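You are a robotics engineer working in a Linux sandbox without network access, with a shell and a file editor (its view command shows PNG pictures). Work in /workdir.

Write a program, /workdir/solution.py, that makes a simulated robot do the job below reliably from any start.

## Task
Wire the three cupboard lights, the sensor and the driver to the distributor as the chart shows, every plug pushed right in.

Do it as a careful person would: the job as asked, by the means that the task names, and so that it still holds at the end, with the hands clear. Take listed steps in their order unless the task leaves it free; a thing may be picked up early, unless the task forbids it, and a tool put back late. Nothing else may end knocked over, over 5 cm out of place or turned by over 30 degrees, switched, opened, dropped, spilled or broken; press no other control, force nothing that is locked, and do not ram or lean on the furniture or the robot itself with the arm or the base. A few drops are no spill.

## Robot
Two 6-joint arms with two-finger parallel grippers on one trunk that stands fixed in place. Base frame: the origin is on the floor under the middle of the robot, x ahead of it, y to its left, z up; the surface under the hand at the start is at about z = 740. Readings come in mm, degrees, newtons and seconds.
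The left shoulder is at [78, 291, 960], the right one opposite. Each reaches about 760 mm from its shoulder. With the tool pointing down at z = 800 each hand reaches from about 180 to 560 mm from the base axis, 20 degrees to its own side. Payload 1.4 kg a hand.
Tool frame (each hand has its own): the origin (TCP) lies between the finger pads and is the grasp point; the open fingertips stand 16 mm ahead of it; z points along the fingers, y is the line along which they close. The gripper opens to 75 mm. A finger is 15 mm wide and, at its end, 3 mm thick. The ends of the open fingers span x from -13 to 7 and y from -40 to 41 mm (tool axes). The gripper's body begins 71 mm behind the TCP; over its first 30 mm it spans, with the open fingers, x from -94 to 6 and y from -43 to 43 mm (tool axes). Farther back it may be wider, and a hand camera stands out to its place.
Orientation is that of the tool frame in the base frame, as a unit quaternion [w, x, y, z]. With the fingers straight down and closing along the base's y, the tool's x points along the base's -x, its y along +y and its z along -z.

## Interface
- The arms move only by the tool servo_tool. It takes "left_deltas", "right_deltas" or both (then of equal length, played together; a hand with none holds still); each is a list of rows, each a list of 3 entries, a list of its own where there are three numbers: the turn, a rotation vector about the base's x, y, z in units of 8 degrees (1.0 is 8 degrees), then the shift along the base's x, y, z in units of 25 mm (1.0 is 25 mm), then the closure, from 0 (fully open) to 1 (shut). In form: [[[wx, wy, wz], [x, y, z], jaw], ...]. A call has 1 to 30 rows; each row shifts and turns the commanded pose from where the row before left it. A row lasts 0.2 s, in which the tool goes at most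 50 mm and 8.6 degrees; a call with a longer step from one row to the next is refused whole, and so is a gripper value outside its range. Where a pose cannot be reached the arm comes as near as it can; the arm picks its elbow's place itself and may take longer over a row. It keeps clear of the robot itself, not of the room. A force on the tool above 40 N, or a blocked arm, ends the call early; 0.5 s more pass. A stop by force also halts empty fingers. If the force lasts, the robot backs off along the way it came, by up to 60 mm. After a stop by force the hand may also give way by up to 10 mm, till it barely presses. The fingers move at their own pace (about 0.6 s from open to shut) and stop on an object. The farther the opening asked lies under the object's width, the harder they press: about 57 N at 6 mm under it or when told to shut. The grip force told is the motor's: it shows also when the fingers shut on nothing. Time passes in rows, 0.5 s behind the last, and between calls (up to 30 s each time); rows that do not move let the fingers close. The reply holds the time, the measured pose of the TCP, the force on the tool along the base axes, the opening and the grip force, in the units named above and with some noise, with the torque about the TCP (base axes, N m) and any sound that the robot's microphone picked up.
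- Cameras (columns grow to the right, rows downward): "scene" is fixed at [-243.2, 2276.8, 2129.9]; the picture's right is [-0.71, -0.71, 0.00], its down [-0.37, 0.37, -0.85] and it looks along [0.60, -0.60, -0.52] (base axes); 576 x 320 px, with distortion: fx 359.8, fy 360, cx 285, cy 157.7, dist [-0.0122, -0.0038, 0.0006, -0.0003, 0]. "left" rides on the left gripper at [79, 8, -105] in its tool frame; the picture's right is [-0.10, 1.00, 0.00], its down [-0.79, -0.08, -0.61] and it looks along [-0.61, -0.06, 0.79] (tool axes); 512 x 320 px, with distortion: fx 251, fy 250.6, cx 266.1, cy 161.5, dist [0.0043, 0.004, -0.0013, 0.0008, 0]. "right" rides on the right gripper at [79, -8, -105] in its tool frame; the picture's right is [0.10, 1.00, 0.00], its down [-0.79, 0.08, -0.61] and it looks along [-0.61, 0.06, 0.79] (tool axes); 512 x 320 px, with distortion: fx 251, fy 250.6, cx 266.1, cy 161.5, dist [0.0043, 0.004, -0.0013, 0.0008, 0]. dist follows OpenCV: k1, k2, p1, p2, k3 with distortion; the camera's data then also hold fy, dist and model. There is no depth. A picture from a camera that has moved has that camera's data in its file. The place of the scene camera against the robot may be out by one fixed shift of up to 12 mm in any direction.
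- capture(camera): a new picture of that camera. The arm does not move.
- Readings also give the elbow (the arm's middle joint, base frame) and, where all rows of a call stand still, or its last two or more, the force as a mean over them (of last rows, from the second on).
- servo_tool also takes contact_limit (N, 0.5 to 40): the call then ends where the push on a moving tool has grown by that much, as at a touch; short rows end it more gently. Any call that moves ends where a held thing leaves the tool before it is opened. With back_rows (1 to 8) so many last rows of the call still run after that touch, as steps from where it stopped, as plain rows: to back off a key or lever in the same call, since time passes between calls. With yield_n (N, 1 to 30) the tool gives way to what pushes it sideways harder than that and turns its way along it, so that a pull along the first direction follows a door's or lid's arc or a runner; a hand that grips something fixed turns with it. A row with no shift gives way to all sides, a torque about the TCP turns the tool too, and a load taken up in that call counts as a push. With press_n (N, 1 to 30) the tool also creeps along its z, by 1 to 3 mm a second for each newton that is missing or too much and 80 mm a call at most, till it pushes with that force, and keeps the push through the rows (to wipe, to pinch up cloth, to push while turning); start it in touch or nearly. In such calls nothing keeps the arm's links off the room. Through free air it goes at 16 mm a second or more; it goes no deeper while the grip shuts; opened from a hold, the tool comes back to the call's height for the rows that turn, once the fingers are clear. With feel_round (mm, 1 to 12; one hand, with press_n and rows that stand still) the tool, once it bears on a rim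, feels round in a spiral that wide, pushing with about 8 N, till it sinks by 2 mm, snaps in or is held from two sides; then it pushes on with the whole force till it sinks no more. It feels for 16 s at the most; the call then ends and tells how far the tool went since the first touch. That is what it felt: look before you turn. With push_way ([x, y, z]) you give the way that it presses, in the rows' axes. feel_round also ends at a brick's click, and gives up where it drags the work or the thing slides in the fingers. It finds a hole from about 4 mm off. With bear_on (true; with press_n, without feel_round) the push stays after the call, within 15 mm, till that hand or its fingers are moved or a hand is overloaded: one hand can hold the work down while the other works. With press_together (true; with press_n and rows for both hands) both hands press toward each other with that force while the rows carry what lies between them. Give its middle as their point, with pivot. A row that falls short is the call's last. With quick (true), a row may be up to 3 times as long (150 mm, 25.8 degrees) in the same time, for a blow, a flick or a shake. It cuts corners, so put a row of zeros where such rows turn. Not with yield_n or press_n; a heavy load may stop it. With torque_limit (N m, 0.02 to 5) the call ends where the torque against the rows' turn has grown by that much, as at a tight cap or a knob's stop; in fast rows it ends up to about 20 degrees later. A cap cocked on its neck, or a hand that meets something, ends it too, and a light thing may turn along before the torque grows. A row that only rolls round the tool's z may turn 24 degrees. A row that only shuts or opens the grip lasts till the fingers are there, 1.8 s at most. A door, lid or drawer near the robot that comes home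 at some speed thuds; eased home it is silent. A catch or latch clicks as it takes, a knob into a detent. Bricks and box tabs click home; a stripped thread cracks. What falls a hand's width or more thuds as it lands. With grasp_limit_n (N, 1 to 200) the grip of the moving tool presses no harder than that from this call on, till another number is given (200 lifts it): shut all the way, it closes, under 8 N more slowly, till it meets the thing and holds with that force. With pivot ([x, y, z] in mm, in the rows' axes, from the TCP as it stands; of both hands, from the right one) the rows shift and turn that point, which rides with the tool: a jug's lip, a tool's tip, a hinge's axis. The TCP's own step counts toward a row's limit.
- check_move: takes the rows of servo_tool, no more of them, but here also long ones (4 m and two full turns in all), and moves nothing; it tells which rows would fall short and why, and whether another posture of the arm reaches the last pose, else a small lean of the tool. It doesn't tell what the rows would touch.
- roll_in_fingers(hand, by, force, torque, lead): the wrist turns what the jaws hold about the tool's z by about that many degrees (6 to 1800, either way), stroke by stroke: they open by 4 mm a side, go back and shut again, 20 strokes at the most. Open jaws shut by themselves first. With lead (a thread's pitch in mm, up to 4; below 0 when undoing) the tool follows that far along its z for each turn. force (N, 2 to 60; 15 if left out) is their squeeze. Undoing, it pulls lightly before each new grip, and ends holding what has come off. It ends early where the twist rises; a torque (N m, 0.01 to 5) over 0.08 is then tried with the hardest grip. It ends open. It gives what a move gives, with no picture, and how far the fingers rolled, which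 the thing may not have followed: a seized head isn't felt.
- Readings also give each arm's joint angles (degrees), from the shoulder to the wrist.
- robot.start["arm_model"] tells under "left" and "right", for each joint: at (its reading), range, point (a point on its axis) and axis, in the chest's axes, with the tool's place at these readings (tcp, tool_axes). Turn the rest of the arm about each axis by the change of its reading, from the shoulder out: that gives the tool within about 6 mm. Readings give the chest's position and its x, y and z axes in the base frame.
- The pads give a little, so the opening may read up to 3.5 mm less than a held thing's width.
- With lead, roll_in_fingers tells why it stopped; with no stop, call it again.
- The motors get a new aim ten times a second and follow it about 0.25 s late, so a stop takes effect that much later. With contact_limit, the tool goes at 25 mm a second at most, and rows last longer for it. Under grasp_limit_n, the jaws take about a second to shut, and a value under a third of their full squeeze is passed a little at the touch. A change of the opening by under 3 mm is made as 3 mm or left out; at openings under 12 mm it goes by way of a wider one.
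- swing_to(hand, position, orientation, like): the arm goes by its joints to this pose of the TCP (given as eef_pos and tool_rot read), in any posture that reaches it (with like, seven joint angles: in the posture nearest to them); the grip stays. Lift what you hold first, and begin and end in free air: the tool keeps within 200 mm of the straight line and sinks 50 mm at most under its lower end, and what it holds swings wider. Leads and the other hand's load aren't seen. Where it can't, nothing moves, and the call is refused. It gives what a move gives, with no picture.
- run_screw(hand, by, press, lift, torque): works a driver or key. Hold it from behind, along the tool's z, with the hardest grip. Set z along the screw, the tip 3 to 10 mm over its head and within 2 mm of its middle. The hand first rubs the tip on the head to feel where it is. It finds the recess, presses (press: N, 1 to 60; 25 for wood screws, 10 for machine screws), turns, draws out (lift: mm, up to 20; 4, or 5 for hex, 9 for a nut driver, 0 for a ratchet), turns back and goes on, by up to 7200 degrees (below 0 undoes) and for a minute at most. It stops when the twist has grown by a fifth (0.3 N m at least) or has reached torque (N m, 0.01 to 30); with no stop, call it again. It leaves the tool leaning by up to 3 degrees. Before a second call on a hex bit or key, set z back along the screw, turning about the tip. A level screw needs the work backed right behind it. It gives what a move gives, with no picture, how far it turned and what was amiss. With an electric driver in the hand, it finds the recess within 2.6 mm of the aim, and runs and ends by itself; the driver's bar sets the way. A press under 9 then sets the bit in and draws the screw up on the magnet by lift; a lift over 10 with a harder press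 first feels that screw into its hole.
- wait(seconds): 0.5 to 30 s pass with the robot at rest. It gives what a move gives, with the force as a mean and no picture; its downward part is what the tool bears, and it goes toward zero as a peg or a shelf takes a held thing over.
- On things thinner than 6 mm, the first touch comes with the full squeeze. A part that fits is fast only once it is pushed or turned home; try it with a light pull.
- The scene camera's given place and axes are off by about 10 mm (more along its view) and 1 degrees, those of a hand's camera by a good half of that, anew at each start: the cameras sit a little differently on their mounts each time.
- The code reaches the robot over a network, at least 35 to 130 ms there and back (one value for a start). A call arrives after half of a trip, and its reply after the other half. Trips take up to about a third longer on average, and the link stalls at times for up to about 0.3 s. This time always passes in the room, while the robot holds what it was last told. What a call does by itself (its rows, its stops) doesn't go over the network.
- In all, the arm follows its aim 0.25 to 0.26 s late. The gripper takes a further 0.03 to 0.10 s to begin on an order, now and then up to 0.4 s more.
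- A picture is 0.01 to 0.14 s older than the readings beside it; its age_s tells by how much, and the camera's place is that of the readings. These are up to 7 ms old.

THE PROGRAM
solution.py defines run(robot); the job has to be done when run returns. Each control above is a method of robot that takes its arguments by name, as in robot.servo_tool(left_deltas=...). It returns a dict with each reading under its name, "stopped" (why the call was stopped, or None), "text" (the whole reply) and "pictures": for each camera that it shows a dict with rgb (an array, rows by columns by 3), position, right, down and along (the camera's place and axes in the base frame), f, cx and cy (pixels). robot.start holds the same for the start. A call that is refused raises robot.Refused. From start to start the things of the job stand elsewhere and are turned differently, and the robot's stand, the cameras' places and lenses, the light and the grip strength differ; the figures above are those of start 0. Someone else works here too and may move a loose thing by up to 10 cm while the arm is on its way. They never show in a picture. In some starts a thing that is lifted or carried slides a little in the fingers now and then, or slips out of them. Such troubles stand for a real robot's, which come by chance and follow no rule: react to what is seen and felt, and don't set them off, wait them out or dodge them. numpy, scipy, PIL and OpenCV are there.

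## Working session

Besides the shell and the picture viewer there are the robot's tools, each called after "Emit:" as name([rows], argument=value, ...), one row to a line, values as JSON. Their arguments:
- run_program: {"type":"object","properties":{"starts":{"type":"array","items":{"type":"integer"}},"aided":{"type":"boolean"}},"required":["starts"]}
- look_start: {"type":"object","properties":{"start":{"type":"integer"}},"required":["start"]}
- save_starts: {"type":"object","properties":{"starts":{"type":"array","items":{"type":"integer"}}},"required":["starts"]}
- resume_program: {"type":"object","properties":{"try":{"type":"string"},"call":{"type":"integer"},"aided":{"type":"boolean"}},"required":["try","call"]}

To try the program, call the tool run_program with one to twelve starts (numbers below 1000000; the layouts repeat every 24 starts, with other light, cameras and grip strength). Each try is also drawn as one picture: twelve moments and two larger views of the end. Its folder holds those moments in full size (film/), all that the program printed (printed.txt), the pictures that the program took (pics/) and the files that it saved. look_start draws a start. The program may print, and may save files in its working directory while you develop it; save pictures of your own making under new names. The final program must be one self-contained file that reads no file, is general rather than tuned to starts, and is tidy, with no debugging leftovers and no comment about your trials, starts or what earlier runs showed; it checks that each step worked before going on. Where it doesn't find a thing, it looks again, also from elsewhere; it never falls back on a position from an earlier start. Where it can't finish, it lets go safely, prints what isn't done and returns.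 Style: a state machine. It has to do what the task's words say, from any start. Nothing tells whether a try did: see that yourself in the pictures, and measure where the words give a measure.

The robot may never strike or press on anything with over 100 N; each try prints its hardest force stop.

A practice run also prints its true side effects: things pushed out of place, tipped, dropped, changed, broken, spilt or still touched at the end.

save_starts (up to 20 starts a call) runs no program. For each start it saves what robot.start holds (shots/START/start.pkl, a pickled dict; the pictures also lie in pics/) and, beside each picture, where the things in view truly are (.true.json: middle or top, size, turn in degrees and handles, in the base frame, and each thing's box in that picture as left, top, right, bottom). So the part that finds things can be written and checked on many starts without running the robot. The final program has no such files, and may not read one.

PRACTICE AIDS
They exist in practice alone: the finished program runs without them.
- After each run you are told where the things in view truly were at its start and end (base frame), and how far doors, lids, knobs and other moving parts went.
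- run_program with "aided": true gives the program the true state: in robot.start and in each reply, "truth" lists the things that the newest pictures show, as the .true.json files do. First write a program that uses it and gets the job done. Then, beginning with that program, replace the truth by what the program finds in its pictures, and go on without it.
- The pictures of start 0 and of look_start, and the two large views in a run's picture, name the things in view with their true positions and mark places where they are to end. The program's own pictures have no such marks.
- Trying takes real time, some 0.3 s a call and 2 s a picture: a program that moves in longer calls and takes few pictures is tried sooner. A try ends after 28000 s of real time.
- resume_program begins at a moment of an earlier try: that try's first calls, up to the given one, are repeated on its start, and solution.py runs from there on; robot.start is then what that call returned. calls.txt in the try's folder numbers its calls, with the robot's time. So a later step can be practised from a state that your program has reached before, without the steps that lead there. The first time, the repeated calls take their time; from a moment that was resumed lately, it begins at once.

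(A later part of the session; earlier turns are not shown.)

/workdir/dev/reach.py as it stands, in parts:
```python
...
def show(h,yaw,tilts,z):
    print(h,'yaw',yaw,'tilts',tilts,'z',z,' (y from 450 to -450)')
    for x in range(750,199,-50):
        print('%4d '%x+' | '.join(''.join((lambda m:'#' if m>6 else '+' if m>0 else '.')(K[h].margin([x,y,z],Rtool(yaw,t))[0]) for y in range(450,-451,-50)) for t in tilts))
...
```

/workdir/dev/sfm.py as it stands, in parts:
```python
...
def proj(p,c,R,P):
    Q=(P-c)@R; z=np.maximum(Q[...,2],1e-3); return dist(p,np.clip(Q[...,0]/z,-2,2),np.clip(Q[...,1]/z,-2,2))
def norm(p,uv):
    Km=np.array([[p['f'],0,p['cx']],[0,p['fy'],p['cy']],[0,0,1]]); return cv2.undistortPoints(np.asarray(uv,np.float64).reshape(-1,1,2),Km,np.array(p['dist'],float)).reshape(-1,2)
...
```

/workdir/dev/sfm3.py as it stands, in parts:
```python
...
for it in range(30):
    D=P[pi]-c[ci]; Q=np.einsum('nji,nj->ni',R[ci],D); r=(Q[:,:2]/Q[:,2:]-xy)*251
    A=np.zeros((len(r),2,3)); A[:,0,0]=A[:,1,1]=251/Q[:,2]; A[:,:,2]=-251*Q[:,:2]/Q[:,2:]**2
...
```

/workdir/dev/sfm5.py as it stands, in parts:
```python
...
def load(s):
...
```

View /workdir/view/a.png

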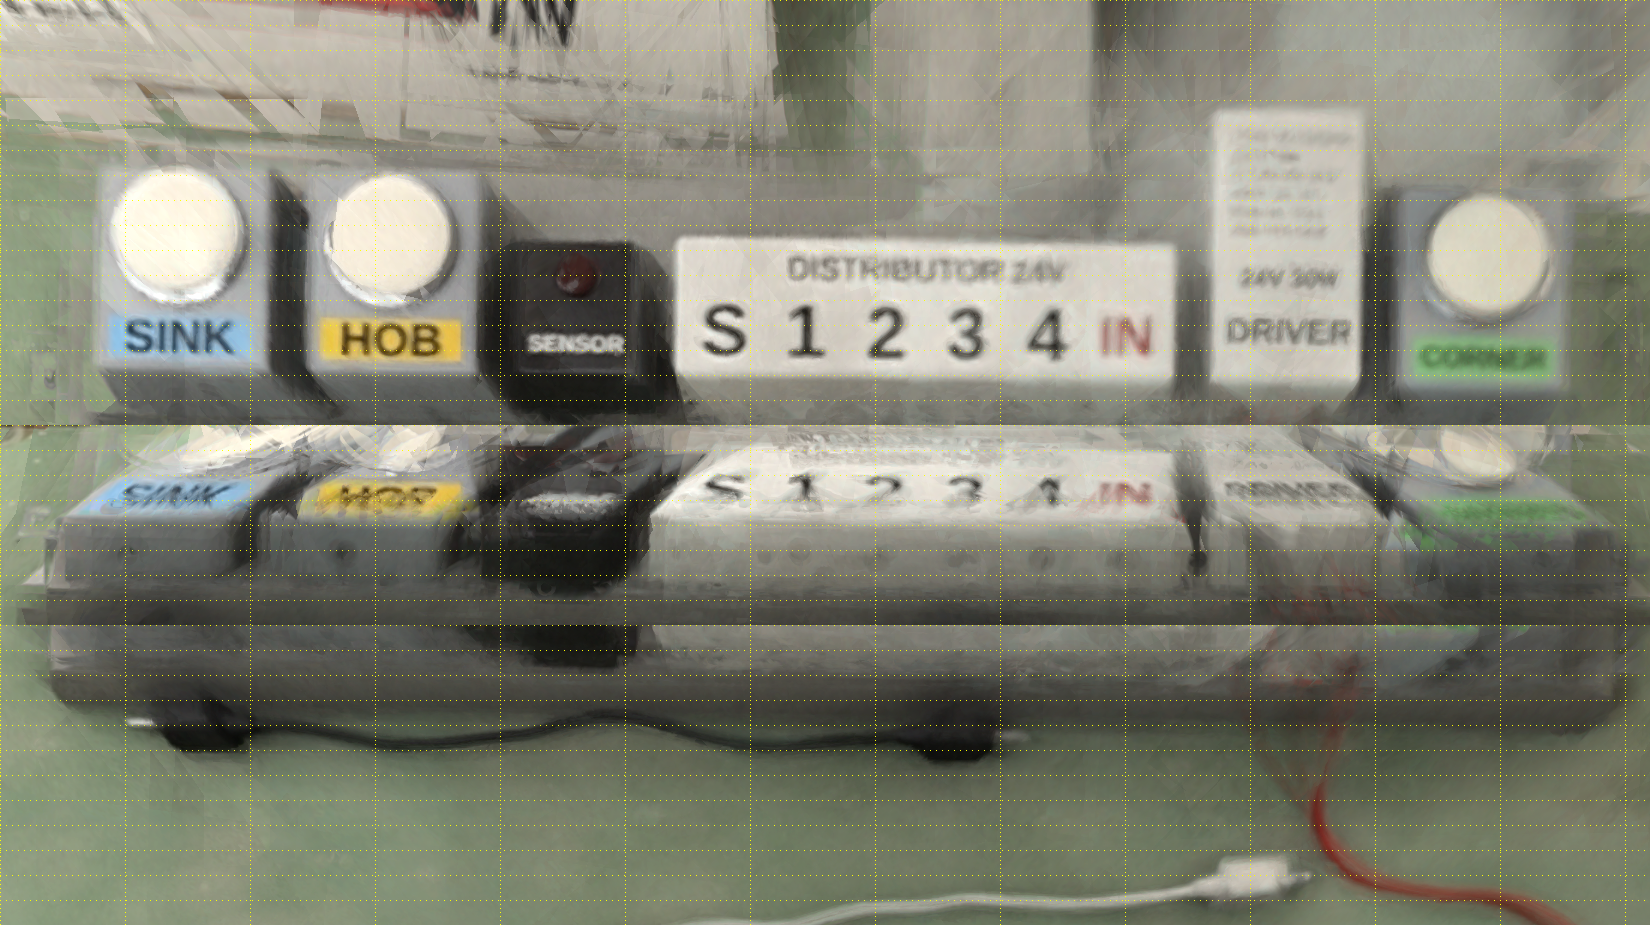

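```bash
cd /workdir; cat > dev/geo2.py <<'E'
import sys; sys.path.insert(0,'dev')
from sfm5 import *
import json
st=int(sys.argv[1])
K,D,B=load(st); D=[d for d in D if d['ng']>=40]
T=[t for t in json.load(open(f'shots/{st}/pics/000_left.true.json'))['things'] if 'plug' in t['name']]
off=np.array(eval(sys.argv[2])); s=6; rows=[]
for t in T:
    c=np.array(t['centre'],float)+off; c[2]=746.5; cand=[]
    for d in D:
        u,v=proj(d['pic'],d['ct'],d['Rt'],c); r=c-d['ct']
        if 30<u<480 and 15<v<110: cand.append((np.linalg.norm(r)*(np.linalg.norm(r)/-r[2])**3,d))
    cand.sort(key=lambda a:a[0]); row=[]
    for _,d in cand[:2]:
        a,b=np.meshgrid(c[1]+40-np.arange(80*s)/s,c[0]+20-np.arange(40*s)/s)
        u,v=proj(d['pic'],d['ct'],d['Rt'],np.dstack([b,a,a*0+746.5])); im=cv2.remap(d['pic']['rgb'],u.astype('f4'),v.astype('f4'),cv2.INTER_CUBIC)
        im=np.clip(im*1.3,0,255).astype('u1'); im[::4,::60]=(255,255,0); im[::60,::4]=(255,255,0)
        cv2.putText(im,str((c-d['ct']).round(0)),(5,20),0,.5,(255,255,255)); row.append(im)
    while len(row)<2: row.append(np.zeros((40*s,80*s,3),'u1'))
    rows.append(np.hstack(row))
rows.append(rows[0]*0)
cv2.imwrite('view/a.png',np.hstack([np.vstack(rows[:5]),np.vstack(rows[5:10])])[:,:,::-1])
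E
python3 dev/geo2.py 27 "[-17,0,0]"
```

```text
plane [726.2   -5.39   0.07] 0.4895833333333333 192
```

View /workdir/view/a.png

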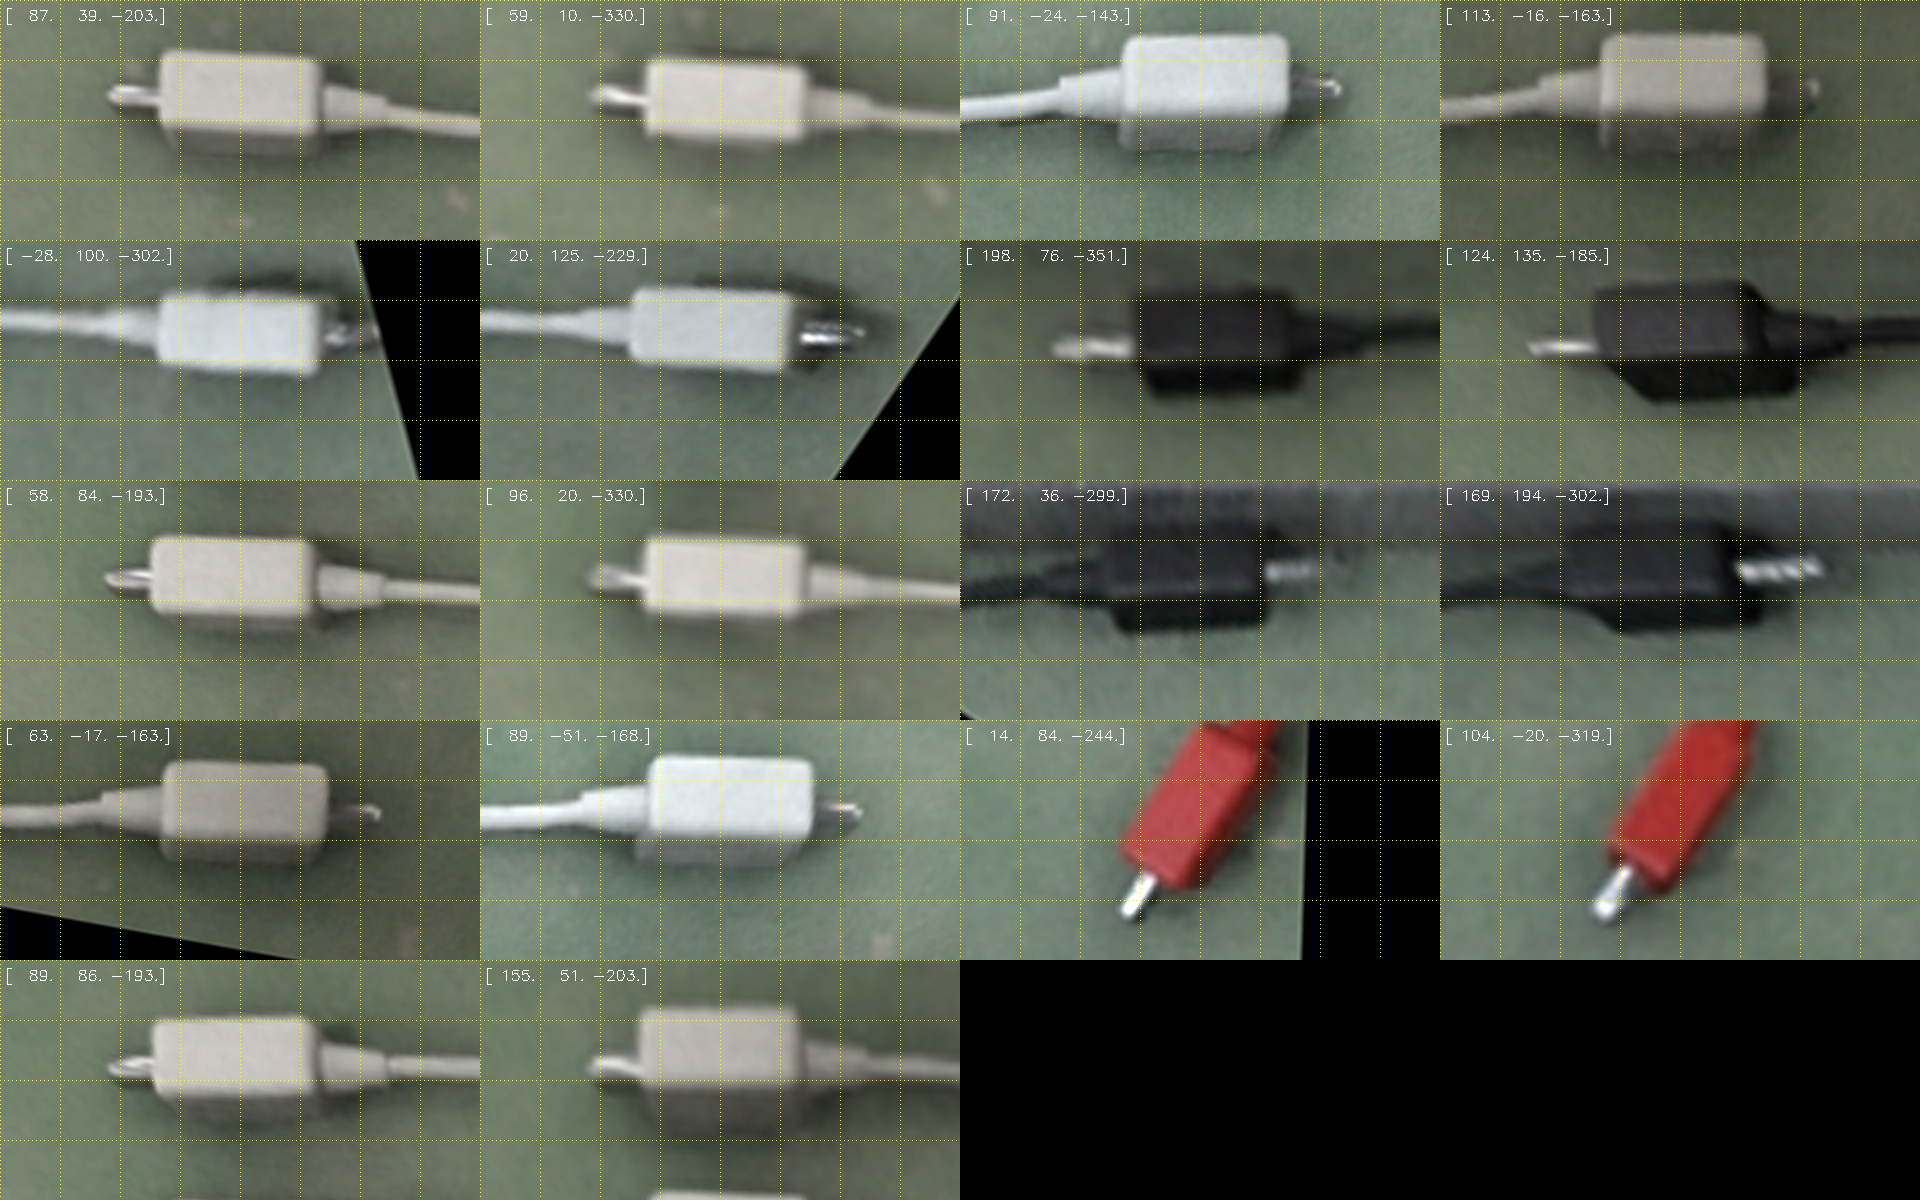

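```bash
cd /workdir; mkdir -p src
cat > src/a_geometry.py <<'E'
"""Wires three cupboard lights, a sensor and a driver to a distributor, as the chart behind them shows."""

import itertools
import math

import cv2
import numpy as np
from scipy import ndimage, sparse
from scipy.sparse import csgraph

# ----------------------------------------------------------------------------------------------------------------
# Geometry and pictures (mm; angles in degrees unless they are rotation vectors)
# ----------------------------------------------------------------------------------------------------------------

TABLE = 740.0
UP = np.array([0.0, 0.0, 1.0])
HANDS = ("left", "right")


def vec(*parts):
    return np.hstack(parts).astype(float)


def norm(v, axis=None):
    return np.linalg.norm(v, axis=axis)


def wrap(angle):
    return (angle + 180.0) % 360.0 - 180.0


def heading_of(v):
    return math.degrees(math.atan2(v[1], v[0]))


def level(heading):
    """The level unit vector with that heading."""
    return np.array([math.cos(math.radians(heading)), math.sin(math.radians(heading)), 0.0])


def skew(v):
    v = np.asarray(v, float)
    m = np.zeros(v.shape[:-1] + (3, 3))
    m[..., 0, 1], m[..., 0, 2], m[..., 1, 2] = -v[..., 2], v[..., 1], -v[..., 0]
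    return m - np.swapaxes(m, -1, -2)


def turn(rotvec):
    return cv2.Rodrigues(np.asarray(rotvec, float))[0]


def rotvec_of(rot):
    sine = 0.5 * np.array([rot[2, 1] - rot[1, 2], rot[0, 2] - rot[2, 0], rot[1, 0] - rot[0, 1]])
    if np.trace(rot) > 2.9:
        return sine * (1.0 + sine @ sine / 6.0)
    return cv2.Rodrigues(rot)[0].ravel()


def nearest_rotation(m):
    u, _, vt = np.linalg.svd(np.asarray(m, float))
    return u @ vt


def from_quaternion(q):
    q = np.asarray(q, float) / norm(q)
    k = skew(q[1:])
    return np.eye(3) + 2.0 * q[0] * k + 2.0 * k @ k


def frame(heading, pitch=0.0, roll=0.0):
    """Axes of a thing that points along heading, its nose raised by pitch, its top leaning to the right by roll."""
    heading, pitch, roll = np.radians([heading, pitch, roll])
    return turn([0, 0, heading]) @ turn([0, -pitch, 0]) @ turn([roll, 0, 0])


def tool_axes(heading, tilt=0.0, roll=0.0):
    """The tool's axes with the camera behind it and the fingers slanting forward from straight down by tilt."""
    return frame(heading, 0.0, roll) @ frame(0.0, tilt) @ np.diag([-1.0, 1.0, -1.0])


def blur(image, sigma):
    return cv2.GaussianBlur(image, (0, 0), sigma)


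def masked_blur(image, weight, sigma):
    total = blur(weight, sigma) + 1e-4
    if image.ndim == 3:
        weight, total = weight[..., None], total[..., None]
    return blur(image * weight, sigma) / total


def disc(radius):
    return cv2.getStructuringElement(cv2.MORPH_ELLIPSE, (2 * radius + 1, 2 * radius + 1))


def grow(mask, radius):
    return cv2.dilate(mask.astype(np.uint8), disc(radius)) > 0


def shrink(mask, radius):
    return cv2.erode(mask.astype(np.uint8), disc(radius)) > 0


def lookup(image, u, v):
    """Bilinear samples of an image at any number of places."""
    shape, count = np.shape(u), np.size(u)
    padded = np.zeros((2, -(-count // 1024) * 1024), np.float32)
    padded[0, :count], padded[1, :count] = np.ravel(u), np.ravel(v)
    values = cv2.remap(image, *padded.reshape(2, -1, 1024), cv2.INTER_LINEAR, borderMode=cv2.BORDER_REPLICATE)
    return values.reshape((-1,) + image.shape[2:])[:count].reshape(shape + image.shape[2:])


class Grid:
    """A raster on a plane: cell [row, column] lies at origin + step * (row * down + column * right)."""

    def __init__(self, origin, down, right, shape, step=1.0):
        self.origin, self.down, self.right = vec(origin), vec(down), vec(right)
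        self.shape, self.step = shape, step

    def place(self, row, column):
        return self.origin + self.step * (np.multiply.outer(row, self.down) + np.multiply.outer(column, self.right))

    def points(self):
        return self.place(*np.indices(self.shape))

    def cell(self, points):
        offset = (points - self.origin) / self.step
        return offset @ self.down, offset @ self.right


# The finger as (z, front x, thickness) in the tool frame, from its end to the gripper's body.
FINGER = ((16.0, -5.5, 2.5), (-12.0, -31.0, 7.5), (-36.0, -53.0, 16.0), (-52.0, -80.0, 22.0), (-62.0, -94.0, 22.0))
FINGER_BACK = 6.5
FINGERTIP = np.array([FINGER_BACK, 0.0, FINGER[0][0]])


def finger_slices(gap):
    """The corners of the convex pieces of both fingers and of the gripper's body, in the tool frame."""
    pieces = [np.array([(x, side * (gap / 2 + y), z) for z, front, thick in pair
                        for x in (front, FINGER_BACK) for y in (0.0, thick)])
              for side in (-1, 1) for pair in zip(FINGER, FINGER[1:])]
    half = max(45.0, gap / 2 + 22.0)
    return pieces + [np.array(list(itertools.product((-94.0, 7.0), (-half, half), (-57.0, -80.0))))]


class View:
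    """A picture of a hand's camera with the arm's posture and the best estimate of where the camera was."""

    def __init__(self, picture, arm):
        self.arm, self.gap, self.posture = arm, arm.gap, arm.posture()
        self.rgb = np.ascontiguousarray(picture["rgb"])
        self.log = np.log(self.rgb.astype(np.float32) + 10.0)
        self.lens = np.array([[picture["f"], 0, picture["cx"]], [0, picture.get("fy", picture["f"]), picture["cy"]],
                              [0, 0, 1.0]])
        self.dist = vec(picture.get("dist", np.zeros(5)))
        self.slack = np.zeros(6)
        self.update()

    def update(self):
        """Places the tool and the camera by the arm's model and this picture's own correction."""
        tcp, axes = self.arm.true_pose(self.posture)
        eye, lens_axes = self.arm.camera()
        spin = turn(self.slack[3:])
        self.tool = spin @ axes
        self.eye, self.axes = tcp + axes @ eye + self.slack[:3], self.tool @ lens_axes
        self.tcp = self.eye - self.tool @ eye
        self._open = None

    def project(self, points):
        local = (points - self.eye) @ self.axes
        depth = np.maximum(local[..., 2], 1.0)
        x, y = np.clip(local[..., 0] / depth, -3, 3), np.clip(local[..., 1] / depth, -3, 3)
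        k1, k2, p1, p2, k3 = self.dist
        r2 = np.minimum(x * x + y * y, 2.0)
        radial = 1 + r2 * (k1 + r2 * (k2 + r2 * k3))
        u = self.lens[0, 0] * (x * radial + 2 * p1 * x * y + p2 * (r2 + 2 * x * x)) + self.lens[0, 2]
        v = self.lens[1, 1] * (y * radial + p1 * (r2 + 2 * y * y) + 2 * p2 * x * y) + self.lens[1, 2]
        return np.where(local[..., 2] > 1.0, u, -1e3), v

    def undistort(self, pixels):
        return cv2.undistortPoints(np.reshape(pixels, (-1, 1, 2)).astype(float), self.lens, self.dist).reshape(-1, 2)

    def on_plane(self, pixels, point, normal=UP):
        """Where the rays through these pixels meet a plane."""
        flat = self.undistort(pixels)
        rays = np.c_[flat, np.ones(len(flat))] @ self.axes.T
        return self.eye + rays * (((point - self.eye) @ normal) / (rays @ normal))[:, None]

    def hand_mask(self):
        mask = np.zeros(self.rgb.shape[:2], np.uint8)
        for piece in finger_slices(self.gap):
            corners = np.column_stack(self.project(self.tcp + piece @ self.tool.T))
            cv2.fillConvexPoly(mask, cv2.convexHull(np.round(corners * 8).astype(np.int32)), 1, shift=3)
        return mask

    def open_mask(self):
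        """1 where the picture shows the room and 0 on the hand itself and at the rim."""
        if self._open is None:
            self._open = (~grow(self.hand_mask(), self.arm.hand_margin)).astype(np.float32)
            self._open[[0, -1]] = self._open[:, [0, 1, -1]] = 0.0
        return self._open

    def sample(self, points, image=None):
        """The colours (logarithmic, unless another image is given) at these points and whether they are in view."""
        u, v = self.project(points)
        return lookup(self.log if image is None else image, u, v), lookup(self.open_mask(), u, v) > 0.99


def greenness(log_rgb):
    return log_rgb[..., 1] - 0.5 * (log_rgb[..., 0] + log_rgb[..., 2])
E
cat > src/b_arm.py <<'E'
# ----------------------------------------------------------------------------------------------------------------
# The arm: kinematics, a model of how the hand truly lies, and motion
# ----------------------------------------------------------------------------------------------------------------

JOINTS = [0, 1, 3, 4, 5, 6]
# The model's unknowns: joint offsets, sag under gravity, turn of the camera, shift of the hand, height of the stand.
OFFSET, SAG, CAMERA_TURN, HAND_SHIFT, STAND = slice(0, 6), slice(6, 10), slice(10, 13), slice(13, 16), 16
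MODEL_MEAN = vec(np.zeros(6), 0.35, 0.1, 2.0, 1.5, np.zeros(7))
MODEL_SPREAD = vec(0.8, 0.8, 0.8, 2.0, 2.0, 1.5, 0.2, 0.3, 1.0, 2.0, [0.4] * 3, [0.7] * 3, 1.5)
GEAR_PLAY = vec(0.18, 0.07, 0.0, 0.0, 0.05, 0.04)


class Chain:
    """The kinematics of one arm, as its motors read it."""

    def __init__(self, start, hand):
        model = start["arm_model"][hand]
        chest, axes = vec(start["chest position"]), nearest_rotation(np.transpose(start["chest axes"]))
        self.at, self.range = vec(model["at"])[JOINTS], np.array(model["range"], float)[JOINTS]
        self.points = np.array(model["point"], float)[JOINTS] @ axes.T + chest
        self.axes = np.array(model["axis"], float)[JOINTS] @ axes.T
        self.axes /= norm(self.axes, 1)[:, None]
        self.tcp = axes @ vec(model["tcp"]) + chest
        self.tool = axes @ nearest_rotation(np.transpose(model["tool_axes"]))

    def forward(self, q):
        """The tool's place and axes, and a point on each joint's axis with that axis."""
        rot, shift = np.eye(3), np.zeros(3)
        points, axes = np.empty((6, 3)), np.empty((6, 3))
        for j, angle in enumerate(np.radians(q - self.at)):
            points[j], axes[j] = rot @ self.points[j] + shift, rot @ self.axes[j]
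            rot = rot @ turn(self.axes[j] * angle)
            shift = points[j] - rot @ self.points[j]
        return rot @ self.tcp + shift, rot @ self.tool, points, axes

    def inverse(self, tcp, tool, guess):
        """The joint angles nearest to guess for this pose, and by how much they miss it."""
        q, miss = vec(guess), np.inf
        for _ in range(40):
            at, rot, points, axes = self.forward(q)
            error = vec(tcp - at, 200.0 * rotvec_of(tool @ rot.T))
            miss, before = norm(error), miss
            if miss < 0.02 or abs(before - miss) < 0.002 * miss:
                break
            jacobian = np.vstack([np.einsum("jab,jb->aj", skew(axes), at - points), 200.0 * axes.T])
            step = np.degrees(jacobian.T @ np.linalg.solve(jacobian @ jacobian.T + 25.0 * np.eye(6), error))
            q = np.clip(q + step * min(1.0, 20.0 / np.abs(step).max()), self.range[:, 0], self.range[:, 1])
        return q, miss

    def room(self, q):
        """How many degrees the joints are from their limits and the elbow from being stretched out."""
        return min((q - self.range[:, 0] - [0, 0, 20, 0, 0, 0]).min(), (self.range[:, 1] - q).min())

    def load(self, q):
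        """The torque of gravity on each joint, in units of the hand's weight at 300 mm."""
        tcp, tool, points, axes = self.forward(q)
        masses = ((1, (points[1] + points[2]) / 2, 1.0), (2, (points[2] + points[3]) / 2, 0.8), (3, points[3], 0.4),
                  (5, tcp + tool @ [-15.0, 0.0, -110.0], 1.0))
        torque = np.zeros(6)
        for last, centre, mass in masses:
            arm = centre - points[:last + 1]
            torque[:last + 1] += mass * (axes[:last + 1, 1] * arm[:, 0] - axes[:last + 1, 0] * arm[:, 1])
        return torque / 300.0


class Arm:
    """What is known about one arm: its readings, the pose last commanded and the model of its errors."""

    def __init__(self, start, hand):
        self.hand, self.side = hand, 1.0 if hand == "left" else -1.0
        self.chain = Chain(start, hand)
        self.model = MODEL_MEAN.copy()
        self.aim = None
        self.read(start)
        self.aim = self.q.copy()
        self.jaw = 0.0
        picture = start["pictures"][hand]
        tcp, tool = self.chain.forward(self.q)[:2]
        self.lens_axes = nearest_rotation(tool.T @ np.transpose([picture[k] for k in ("right", "down", "along")]))
        self.eye = tool.T @ (vec(picture["position"]) - tcp)
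        self.hand_margin = 22

    def read(self, reply):
        joints = vec(reply[self.hand + "_joint angles"])[JOINTS]
        tcp, tool = vec(reply[self.hand + "_eef_pos"]), from_quaternion(reply[self.hand + "_tool_rot"])
        at, rot, points, axes = self.chain.forward(joints)
        jacobian = np.vstack([np.einsum("jab,jb->aj", skew(axes), at - points) / 0.15, axes.T / 0.0012])
        error = vec((tcp - at) / 0.15, rotvec_of(tool @ rot.T) / 0.0012)
        self.q = joints + np.degrees(np.linalg.solve(jacobian.T @ jacobian + np.eye(6) / 0.0008 ** 2,
                                                     jacobian.T @ error))
        self.gap, self.force = float(reply[self.hand + "_finger_gap"]), vec(reply[self.hand + "_ft_force"])

    def posture(self):
        return self.q - GEAR_PLAY * np.tanh(4.0 * (self.aim - self.q))

    def bend(self, q):
        """How far the links stand from the angles that their motors read."""
        return self.model[OFFSET] + vec(0.0, self.model[SAG], 0.0) * self.chain.load(q)

    def true_pose(self, q=None):
        q = self.posture() if q is None else q
        tcp, tool = self.chain.forward(q + self.bend(q))[:2]
        return tcp + tool @ self.model[HAND_SHIFT] + UP * self.model[STAND], tool

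    def solve(self, tcp, tool, guess=None):
        """The motor angles that truly give this pose, and by how much they miss it."""
        tcp = tcp - tool @ self.model[HAND_SHIFT] - UP * self.model[STAND]
        links, miss = self.chain.inverse(tcp, tool, self.q if guess is None else guess)
        return links - self.bend(links - self.bend(links)), miss

    def camera(self):
        """The camera's place and axes in the tool frame; it is turned about the fingertips, which it sees."""
        spin = turn(np.radians(self.model[CAMERA_TURN]))
        return FINGERTIP + spin @ (self.eye - FINGERTIP), spin @ self.lens_axes

    def camera_jacobian(self, view):
        """How the camera shifts (mm) and turns (radians) with each unknown of the model."""
        points, axes = self.chain.forward(view.posture + self.bend(view.posture))[2:]
        unit = math.radians(1.0)
        jacobian = np.zeros((6, len(self.model)))
        jacobian[:, OFFSET] = unit * np.hstack([np.cross(axes, view.eye - points), axes]).T
        jacobian[:, SAG] = jacobian[:, 1:5] * self.chain.load(view.posture)[1:5]
        lever = view.eye - view.tcp - view.tool @ FINGERTIP
        jacobian[:, CAMERA_TURN] = unit * np.hstack([np.cross(view.tool.T, lever), view.tool.T]).T
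        jacobian[:3, HAND_SHIFT] = view.tool
        jacobian[2, STAND] = 1.0
        return jacobian
E
cat > dev/tips.py <<'E'
import pickle,sys
for f in('a_geometry','b_arm'): exec(open(f'src/{f}.py').read())
np.set_printoptions(precision=2,suppress=True,linewidth=200)
def views(s):
    L=pickle.load(open(f'runs/005_start{s}/log.pkl','rb')); S=L[0][1]; A={h:Arm(S,h) for h in HANDS}; V=[]
    for l in L:
        if l[0]=='move':
            a=A[l[1]]; a.aim=a.chain.inverse(*l[3],vec(l[2][l[1]+'_joint angles'])[JOINTS])[0]
        if l[0]=='cap':
            a=A[l[1]]; a.read(l[3]); v=View(l[2],a); v.tag=l[5]; V.append(v)
    return A,V
if __name__=='__main__':
    out=[]
    for s in (0,1,27):
        A,V=views(s)
        for h in HANDS:
            W=[v for v in V if v.arm.hand==h and v.tag=='']
            im=np.max([v.rgb for v in W[:6]],0); out.append(cv2.resize(im[100:200,160:380],None,fx=4,fy=4,interpolation=cv2.INTER_CUBIC))
    cv2.imwrite('view/a.png',np.vstack([np.hstack(out[i:i+2]) for i in(0,2,4)])[:,:,::-1])
E
python3 dev/tips.py
```

```text
(no output)
```

View /workdir/view/a.png

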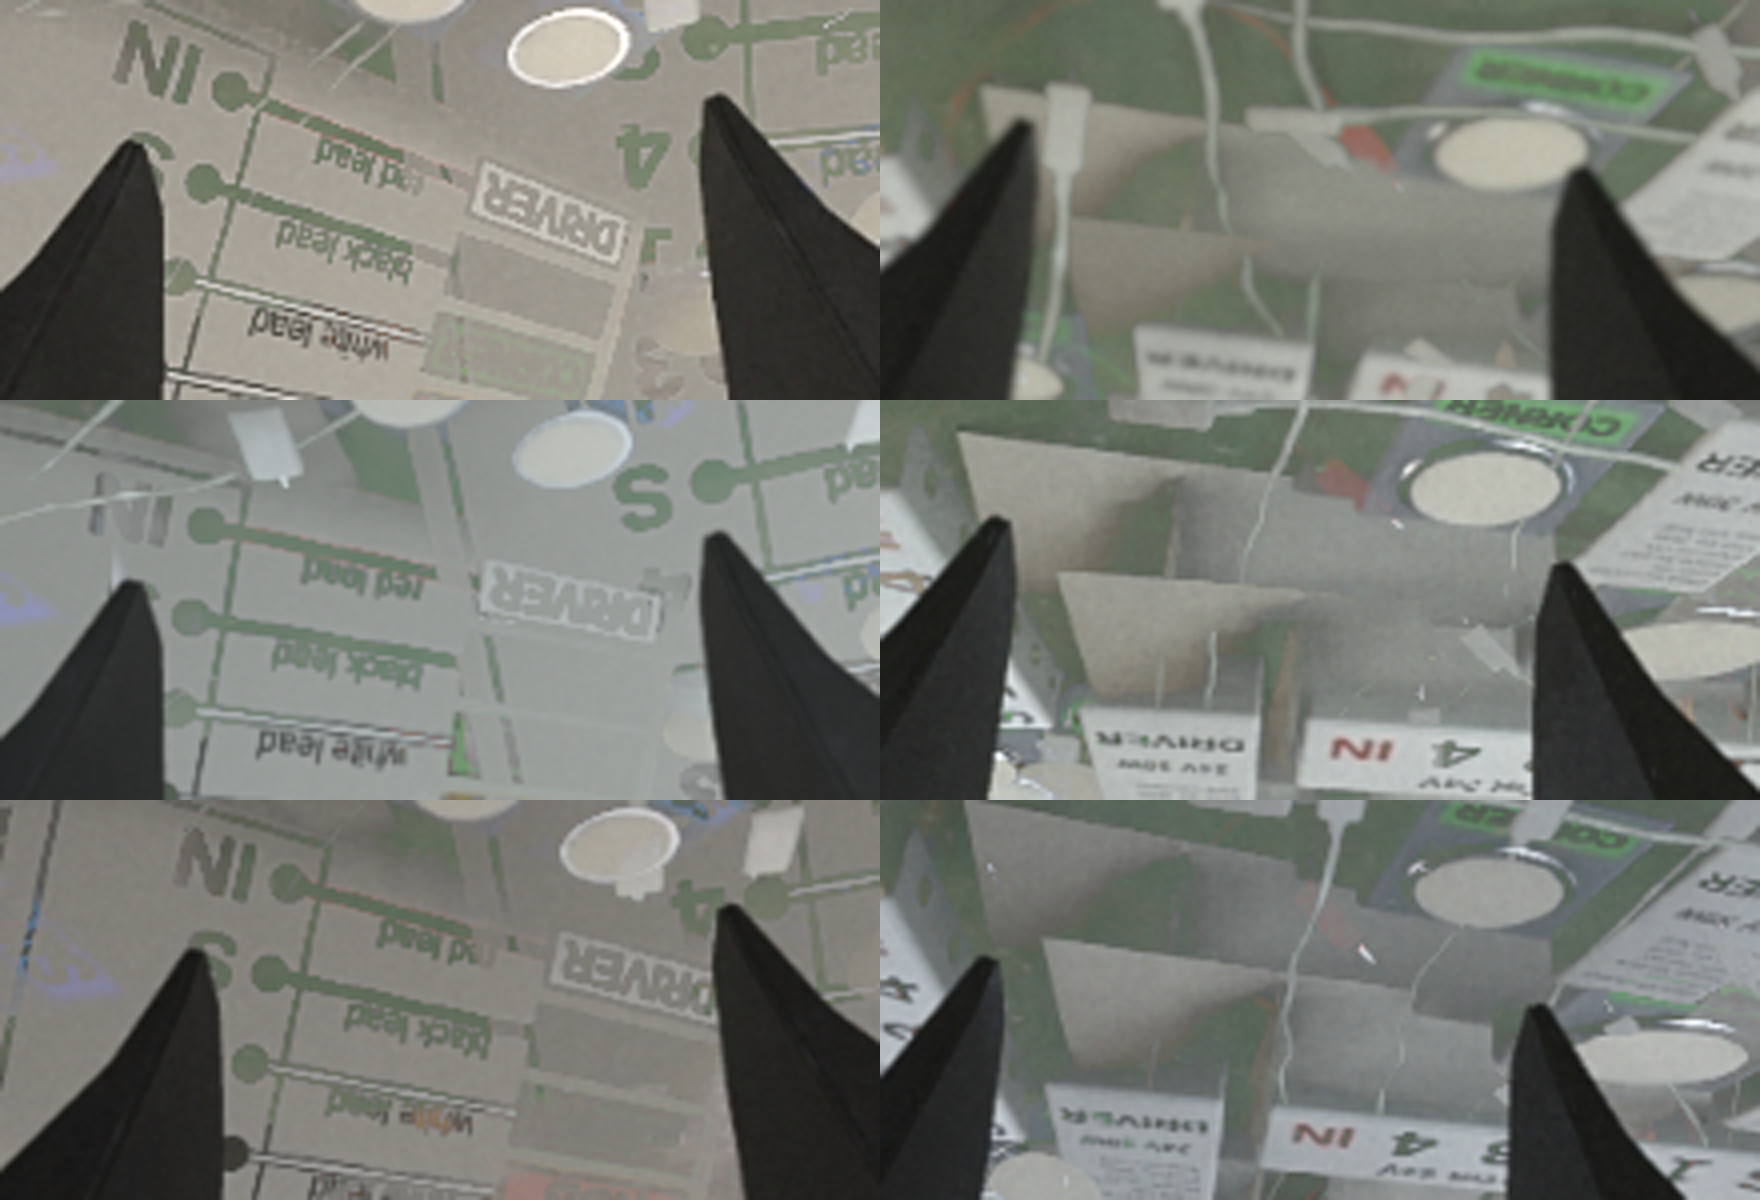

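```bash
cd /workdir; cat > src/c_calibration.py <<'E'
# ----------------------------------------------------------------------------------------------------------------
# Calibration: the cameras' mounts from the fingertips, the arms' models from marks seen in several pictures
# ----------------------------------------------------------------------------------------------------------------

TIP_HALF_THICKNESS = 0.8
SLACK_SPREAD = vec([0.5] * 3, [math.radians(0.12)] * 3)
WORK_AREA = Grid((840, 620, TABLE), (-1, 0, 0), (0, -1, 0), (700, 1240))


def find_mount(arm, views):
    """Moves the arm's camera to where both open fingertips are seen as they are. Tells whether they were found."""
    view, zoom = views[-1], 4
    brightest = np.max([v.rgb.mean(2, dtype=np.float32) for v in views], 0)
    tips = np.array([FINGERTIP + [0, side * (view.gap / 2 + TIP_HALF_THICKNESS), 0] for side in (-1, 1)])
    pixels = []
    for u, v in zip(*view.project(view.tcp + tips @ view.tool.T)):
        corner = np.array([int(u) - 36, int(v) - 36])
        patch = cv2.resize(brightest[corner[1]:corner[1] + 90, corner[0]:corner[0] + 72], None, fx=zoom, fy=zoom,
                           interpolation=cv2.INTER_CUBIC)
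        dark = np.percentile(patch[-10 * zoom:], 10)
        light = np.median(patch[:10 * zoom])
        for _ in range(2):
            labels = ndimage.label(patch < 0.5 * (dark + light))[0]
            bottom = labels[-1][labels[-1] > 0]
            if light < dark + 20 or not len(bottom):
                return False
            rows, columns = np.nonzero(labels == np.bincount(bottom).argmax())
            top = rows.min()
            middle = columns[rows <= top + zoom].mean()
            if top < 6 * zoom or np.sum(rows == top + 3 * zoom) > 12 * zoom:
                return False
            light = np.median(patch[top - 5 * zoom:top - 2 * zoom, max(int(middle) - 3 * zoom, 0):int(middle) + 3 * zoom])
        pixels.append(corner + (np.array([middle, top - 0.5]) + 0.5) / zoom - 0.5)
    rays = np.c_[view.undistort(pixels), np.ones(2)] @ arm.lens_axes.T
    across = [np.eye(3) - np.outer(ray, ray) / (ray @ ray) for ray in rays]
    eye = np.linalg.solve(sum(across), sum(a @ tip for a, tip in zip(across, tips)))
    if norm(eye - arm.eye) > 20 or max(norm(a @ (tip - eye)) for a, tip in zip(across, tips)) > 1.5:
        return False
    arm.eye, arm.hand_margin = eye, 4
    return True


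class Marks:
    """The distinct spots in one picture: specks on the table and print on the boxes."""

    def __init__(self, view):
        self.view = view
        grid = WORK_AREA
        points = grid.points()[::4, ::4]
        near = view.sample(points)[1] & (norm(points - view.eye, 2) < 2.6 * (view.eye[2] - TABLE))
        self.pixels, self.places = np.zeros((0, 2)), np.zeros((0, 3))
        self.looks, self.on_table = np.zeros((0, 128), np.float32), np.zeros(0, bool)
        if near.sum() < 100:
            return
        (top, bottom), (left, right) = [4 * np.array([index.min(), index.max()]) for index in np.nonzero(near)]
        grid = Grid(grid.place(top, left), grid.down, grid.right, (bottom - top + 1, right - left + 1))
        points = grid.points()
        colour, seen = view.sample(points, blur(view.log, 0.6))
        seen &= norm(points - view.eye, 2) < 2.6 * (view.eye[2] - TABLE)
        weight = seen.astype(np.float32)
        grey = colour.mean(2)
        relief = (grey - masked_blur(grey, weight, 10)) * weight
        image = np.uint8(128 + 127 * np.tanh(4 * relief))
        table = shrink(table_mask(colour, seen) & (np.abs(blur(relief, 2)) < 0.15), 6)
        sift = cv2.SIFT_create(0, 3, 0.015, 8, 1.6)
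        found = {spot.pt: spot for spot in sift.detect(image, shrink(seen, 4).astype(np.uint8)) if spot.size < 12}
        ranked = sorted(found.values(), key=lambda spot: -spot.response)
        plain = [spot for spot in ranked if table[int(spot.pt[1]), int(spot.pt[0])]][:250]
        spots = plain + [spot for spot in ranked if not table[int(spot.pt[1]), int(spot.pt[0])]][:200]
        if not spots:
            return
        for spot in spots:
            spot.angle = 0
        spots, self.looks = sift.compute(image, spots)
        columns, rows = np.transpose([spot.pt for spot in spots]) - 0.25
        self.on_table = table[rows.astype(int), columns.astype(int)]
        self.places = grid.place(rows, columns)
        self.pixels = np.column_stack(view.project(self.places))

    def match(self, other):
        """Index pairs of the spots that both pictures show."""
        pairs = []
        if min(len(self.looks), len(other.looks)) < 8:
            return pairs
        for height, on_table in ((0.0, True), (BOX_TOP - TABLE, False)):
            mine, theirs = [np.flatnonzero(marks.on_table == on_table) for marks in (self, other)]
            if min(len(mine), len(theirs)) < 8:
                continue
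            a, b = [marks.view.on_plane(marks.pixels[index], UP * (TABLE + height))[:, :2]
                    for marks, index in ((self, mine), (other, theirs))]
            first, second = self.looks[mine], other.looks[theirs]
            unlike = (first ** 2).sum(1)[:, None] + (second ** 2).sum(1) - 2 * first @ second.T
            unlike[norm(a[:, None] - b, 2) > 55] = 1e7
            best = unlike.argmin(1)
            least, next_least = np.partition(unlike, 1, axis=1)[:, :2].T
            good = np.flatnonzero((least < 0.72 * next_least) & (least < 280 ** 2)
                                  & (unlike.argmin(0)[best] == np.arange(len(mine))))
            if len(good) < 7:
                continue
            mapping, agree = cv2.estimateAffine2D(a[good], b[best[good]], ransacReprojThreshold=2.5)
            if mapping is not None and agree.sum() >= 6 and np.abs(mapping[:, :2] - np.eye(2)).max() < 0.2:
                good = good[agree.ravel() > 0]
                pairs += zip(mine[good], theirs[best[good]])
        return pairs


def table_mask(colour, seen):
    """Where a rectified picture shows the green top of the table."""
    smooth = masked_blur(colour, seen.astype(np.float32), 3)
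    green = greenness(smooth)
    return seen & (green > 0.5 * np.percentile(green[seen], 80)) & (green > 0.03) & (smooth.mean(2) > 3.9)


class Survey:
    """Fits both arms' models so that all pictures agree on where the marks are (bundle adjustment)."""

    def __init__(self, arms):
        self.arms, self.marks, self.links = list(arms), [], []

    def add(self, view):
        marks = Marks(view)
        start = np.cumsum([0] + [len(m.pixels) for m in self.marks])
        for other, first in zip(self.marks, start):
            self.links += [(start[-1] + mine, first + theirs) for mine, theirs in marks.match(other)]
        self.marks.append(marks)

    def tracks(self):
        """For each sighting of a mark seen more than once: its picture, its mark, its ray and whether on the table."""
        views = np.repeat(np.arange(len(self.marks)), [len(m.pixels) for m in self.marks])
        graph = sparse.coo_matrix((np.ones(len(self.links)), np.transpose(self.links)), shape=(len(views),) * 2)
        labels = csgraph.connected_components(graph, directed=False)[1]
        keep = np.bincount(labels)[labels] > 1
        rays = np.vstack([m.view.undistort(m.pixels) for m in self.marks if len(m.pixels)])
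        on_table = np.concatenate([m.on_table for m in self.marks])
        return views[keep], np.unique(labels[keep], return_inverse=True)[1], rays[keep], on_table[keep]

    def fit(self, rounds=14, tolerance=16.0):
        """Returns how many sightings agree with the fit for each arm."""
        if not self.links:
            return [0] * len(self.arms)
        views = [m.view for m in self.marks]
        which, mark, rays, on_table = self.tracks()
        count, size = np.bincount(mark), len(MODEL_MEAN)
        flat = np.bincount(mark, on_table) > 0
        height = np.where(flat, TABLE, BOX_TOP)
        eyes, axes = np.array([v.eye for v in views])[which], np.array([v.axes for v in views])[which]
        way = np.einsum("nij,nj->ni", axes, np.c_[rays, np.ones(len(rays))])
        hits = eyes + way * ((height[mark] - eyes[:, 2]) / way[:, 2])[:, None]
        places = np.column_stack([np.bincount(mark, hits[:, k]) / count for k in range(3)])
        owner = np.array([self.arms.index(v.arm) for v in views])
        shared = size * len(self.arms)
        stiffness = vec(np.tile(MODEL_SPREAD, len(self.arms)), np.tile(SLACK_SPREAD, len(views))) ** -2.0
        for step in range(rounds):
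            scale = max(0.6, tolerance * 0.7 ** step)
            eyes, axes = np.array([v.eye for v in views])[which], np.array([v.axes for v in views])[which]
            offset = places[mark] - eyes
            local = np.einsum("nji,nj->ni", axes, offset)
            focal = views[0].lens[0, 0]
            error = focal * (local[:, :2] / local[:, 2:] - rays)
            weight = 1.0 / (0.5 * np.sqrt(1 + (norm(error, 1) / scale) ** 2))
            by_local = np.concatenate([np.broadcast_to(np.eye(2), (len(rays), 2, 2)),
                                       -(local[:, :2] / local[:, 2:])[..., None]], 2)
            by_place = (weight * focal / local[:, 2])[:, None, None] * by_local @ axes.transpose(0, 2, 1)
            by_camera = np.concatenate([-by_place, by_place @ skew(offset)], 2)
            by_model = by_camera @ np.array([v.arm.camera_jacobian(v) for v in views])[which]
            cameras = sparse.hstack([block_rows(by_model, owner[which], len(self.arms)),
                                     block_rows(by_camera, which, len(views))]).tocsr()
            points = block_rows(by_place, mark, len(count))
            error = error * weight[:, None]
            lifted = places[:, 2] - height
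            hold = np.where(flat, 0.4 ** -2.0 / (1 + (lifted / scale) ** 2), 15.0 ** -2.0)
            blocks = np.tile(np.eye(3) * 1e-6, (len(count), 1, 1))
            np.add.at(blocks, mark, by_place.transpose(0, 2, 1) @ by_place)
            blocks[:, 2, 2] += hold
            inverse = sparse.block_diag(np.linalg.inv(blocks), format="csr")
            pull = points.T @ error.ravel() + np.outer(hold * lifted, UP).ravel()
            mixed = cameras.T @ points
            strain = vec(*[arm.model - MODEL_MEAN for arm in self.arms], *[v.slack for v in views])
            normal = (cameras.T @ cameras - mixed @ inverse @ mixed.T).toarray() + np.diag(stiffness)
            change = -np.linalg.solve(normal, cameras.T @ error.ravel() + stiffness * strain - mixed @ (inverse @ pull))
            places -= (inverse @ (pull + mixed.T @ change)).reshape(-1, 3)
            for arm, part in zip(self.arms, change[:shared].reshape(-1, size)):
                arm.model += part
            for view, part in zip(views, change[shared:].reshape(-1, 6)):
                view.slack += part
                view.update()
        agree = norm(error, 1) / weight < 1.0
        self.debug = dict(places=places, flat=flat, count=count, agree=np.bincount(which, agree, len(views)), err=norm(error, 1) / weight)  #DBG
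        return [int(agree[owner[which] == k].sum()) for k in range(len(self.arms))]


def block_rows(blocks, columns, count):
    """A sparse matrix with one of these blocks in each block row, in the given block column."""
    return sparse.bsr_matrix((blocks, columns, np.arange(len(blocks) + 1)),
                             shape=(len(blocks) * blocks.shape[1], count * blocks.shape[2])).tocsr()
E
cat > dev/cal1.py <<'E'
import time
__name__='x'
exec(open('dev/tips.py').read())
BOX_TOP=785.
exec(open('src/c_calibration.py').read())
for s in map(int,sys.argv[1:]):
    A,V=views(s); V=[v for v in V if v.tag=='']
    for h in HANDS:
        e=A[h].eye.copy(); print(s,h,find_mount(A[h],[v for v in V if v.arm.hand==h][:6]),A[h].eye-e)
    S=Survey(A.values()); t=time.time()
    for v in V: v.update(); S.add(v)
    print('match',time.time()-t,len(S.links)); t=time.time(); print(S.fit(),time.time()-t,np.median(S.debug['err']),S.debug['flat'].mean())
    for h in HANDS:
        sl=np.array([v.slack for v,n in zip(V,S.debug['agree']) if v.arm.hand==h and n>30])*[1,1,1,57.3,57.3,57.3]
        print(h,A[h].model,'\n    slack rms',np.sqrt((sl**2).mean(0)),len(sl))
    print(S.debug['agree'].astype(int))
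    for m in S.marks: m.looks=None
    pickle.dump([(v.eye,v.axes,v.slack,n) for v,n in zip(V,S.debug['agree'])],open(f'dev/pose{s}.pkl','wb'))
E
python3 dev/cal1.py 0 1 27
```

```text
0 left True [-6.35  0.58  6.6 ]
0 right True [-1.44  1.24  4.65]
match 24.129903316497803 22203
[5001, 3554] 1.8499369621276855 0.4160456530863153 0.49468954248366015
left [ 0.55 -0.79  0.43  2.   -0.54  1.03  0.32 -0.01  2.26  4.27 -0.27  0.39 -0.28  2.63  0.61 -2.    0.44] 
    slack rms [0.34 0.36 0.38 0.12 0.09 0.1 ] 44
right [-0.19 -0.41  0.18  3.75  1.94  0.78  0.23  0.1   2.45  1.39 -0.31 -0.05  0.05  2.62  0.08 -2.47  1.29] 
    slack rms [0.37 0.4  0.27 0.1  0.09 0.1 ] 41
[116 116  98  60 151 164 103  66 174  78 101  43 152 175 135 155 147  83 185  32 118 161 150 110  47 172  33  99 159 102 123  84  93 109  62  90 193 127 116  82 121  59  13 121 123  61  90  89  68
  50  32  16   5  85  42  34 103  91 116  51  87  95   9  48  27  66 133  87  52 122  44  74 127 112  91 110 126  39  86  73  96  33 115 106  74 125 136 130 145  53]
1 left True [-2.94  0.18 10.25]
1 right True [-2.3   3.53  5.4 ]
match 22.228196144104004 31323
[5838, 4400] 2.0321733951568604 0.3938864106938298 0.4949651432997676
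left [-1.09 -1.21  0.88  1.37 -0.91 -0.8   0.39  0.21  2.17  4.08 -0.05 -0.01 -0.15  2.25  0.59 -2.04  1.62] 
    slack rms [0.41 0.48 0.45 0.12 0.1  0.11] 44
right [ 0.79 -0.97  0.15  0.18  0.33  1.78  0.3   0.26  2.3   1.84  0.36 -0.08  0.24  2.   -0.4  -2.31  1.65] 
    slack rms [0.34 0.39 0.24 0.08 0.07 0.11] 43
[129 164 105  65 157 199 103  92 203 104 110  68 167 195 129 182 134  88 212  59 136 189 191 130  58 173  36 130 194 150 122 100 141 126  75 111 219 144 132  63 165  52  29 121 186  97 114 134 128
 117  71  32  23  83  62  62 124 110 140  75 116 123   1  54  40  57 147 117  75 131  47 115 149 109 128 120 142  49 113 109 107  59 136 142  75 129 123 139 134  42]
27 left True [ 0.92 -5.86 -3.2 ]
27 right True [5.83 5.45 6.1 ]
match 23.070219039916992 31763
[5377, 4742] 1.9494168758392334 0.3762669332636064 0.4701834862385321
left [-0.36 -0.6   0.14 -1.05 -1.42 -1.67  0.25 -0.05  2.04  4.02 -0.26  0.62  0.01  2.72  0.32 -2.61  2.2 ] 
    slack rms [0.31 0.34 0.4  0.1  0.08 0.07] 44
right [ 0.48 -0.58  0.31 -1.29  1.94 -0.83  0.2   0.06  1.97  0.91 -0.12 -0.36 -0.12  2.01  0.21 -2.75  2.8 ] 
    slack rms [0.36 0.34 0.28 0.09 0.08 0.08] 43
[115 170 118  54 141 149 115 112 154  86 102  65 127 170 118 149 151  91 195  46 122 166 155  96  85 143  44 109 163 117 140  93 121 127  65 121 194 131 119 103 137  81  17 130 170 112 142 139 100
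 122  62  42  14  86  54  71 145 137 157  71 121 121   0  57  47  59 150 106  95 151  65 107 155 125 129 123 175  54 122  86 121  45 129 118 127 147 193 164 159  37]
```

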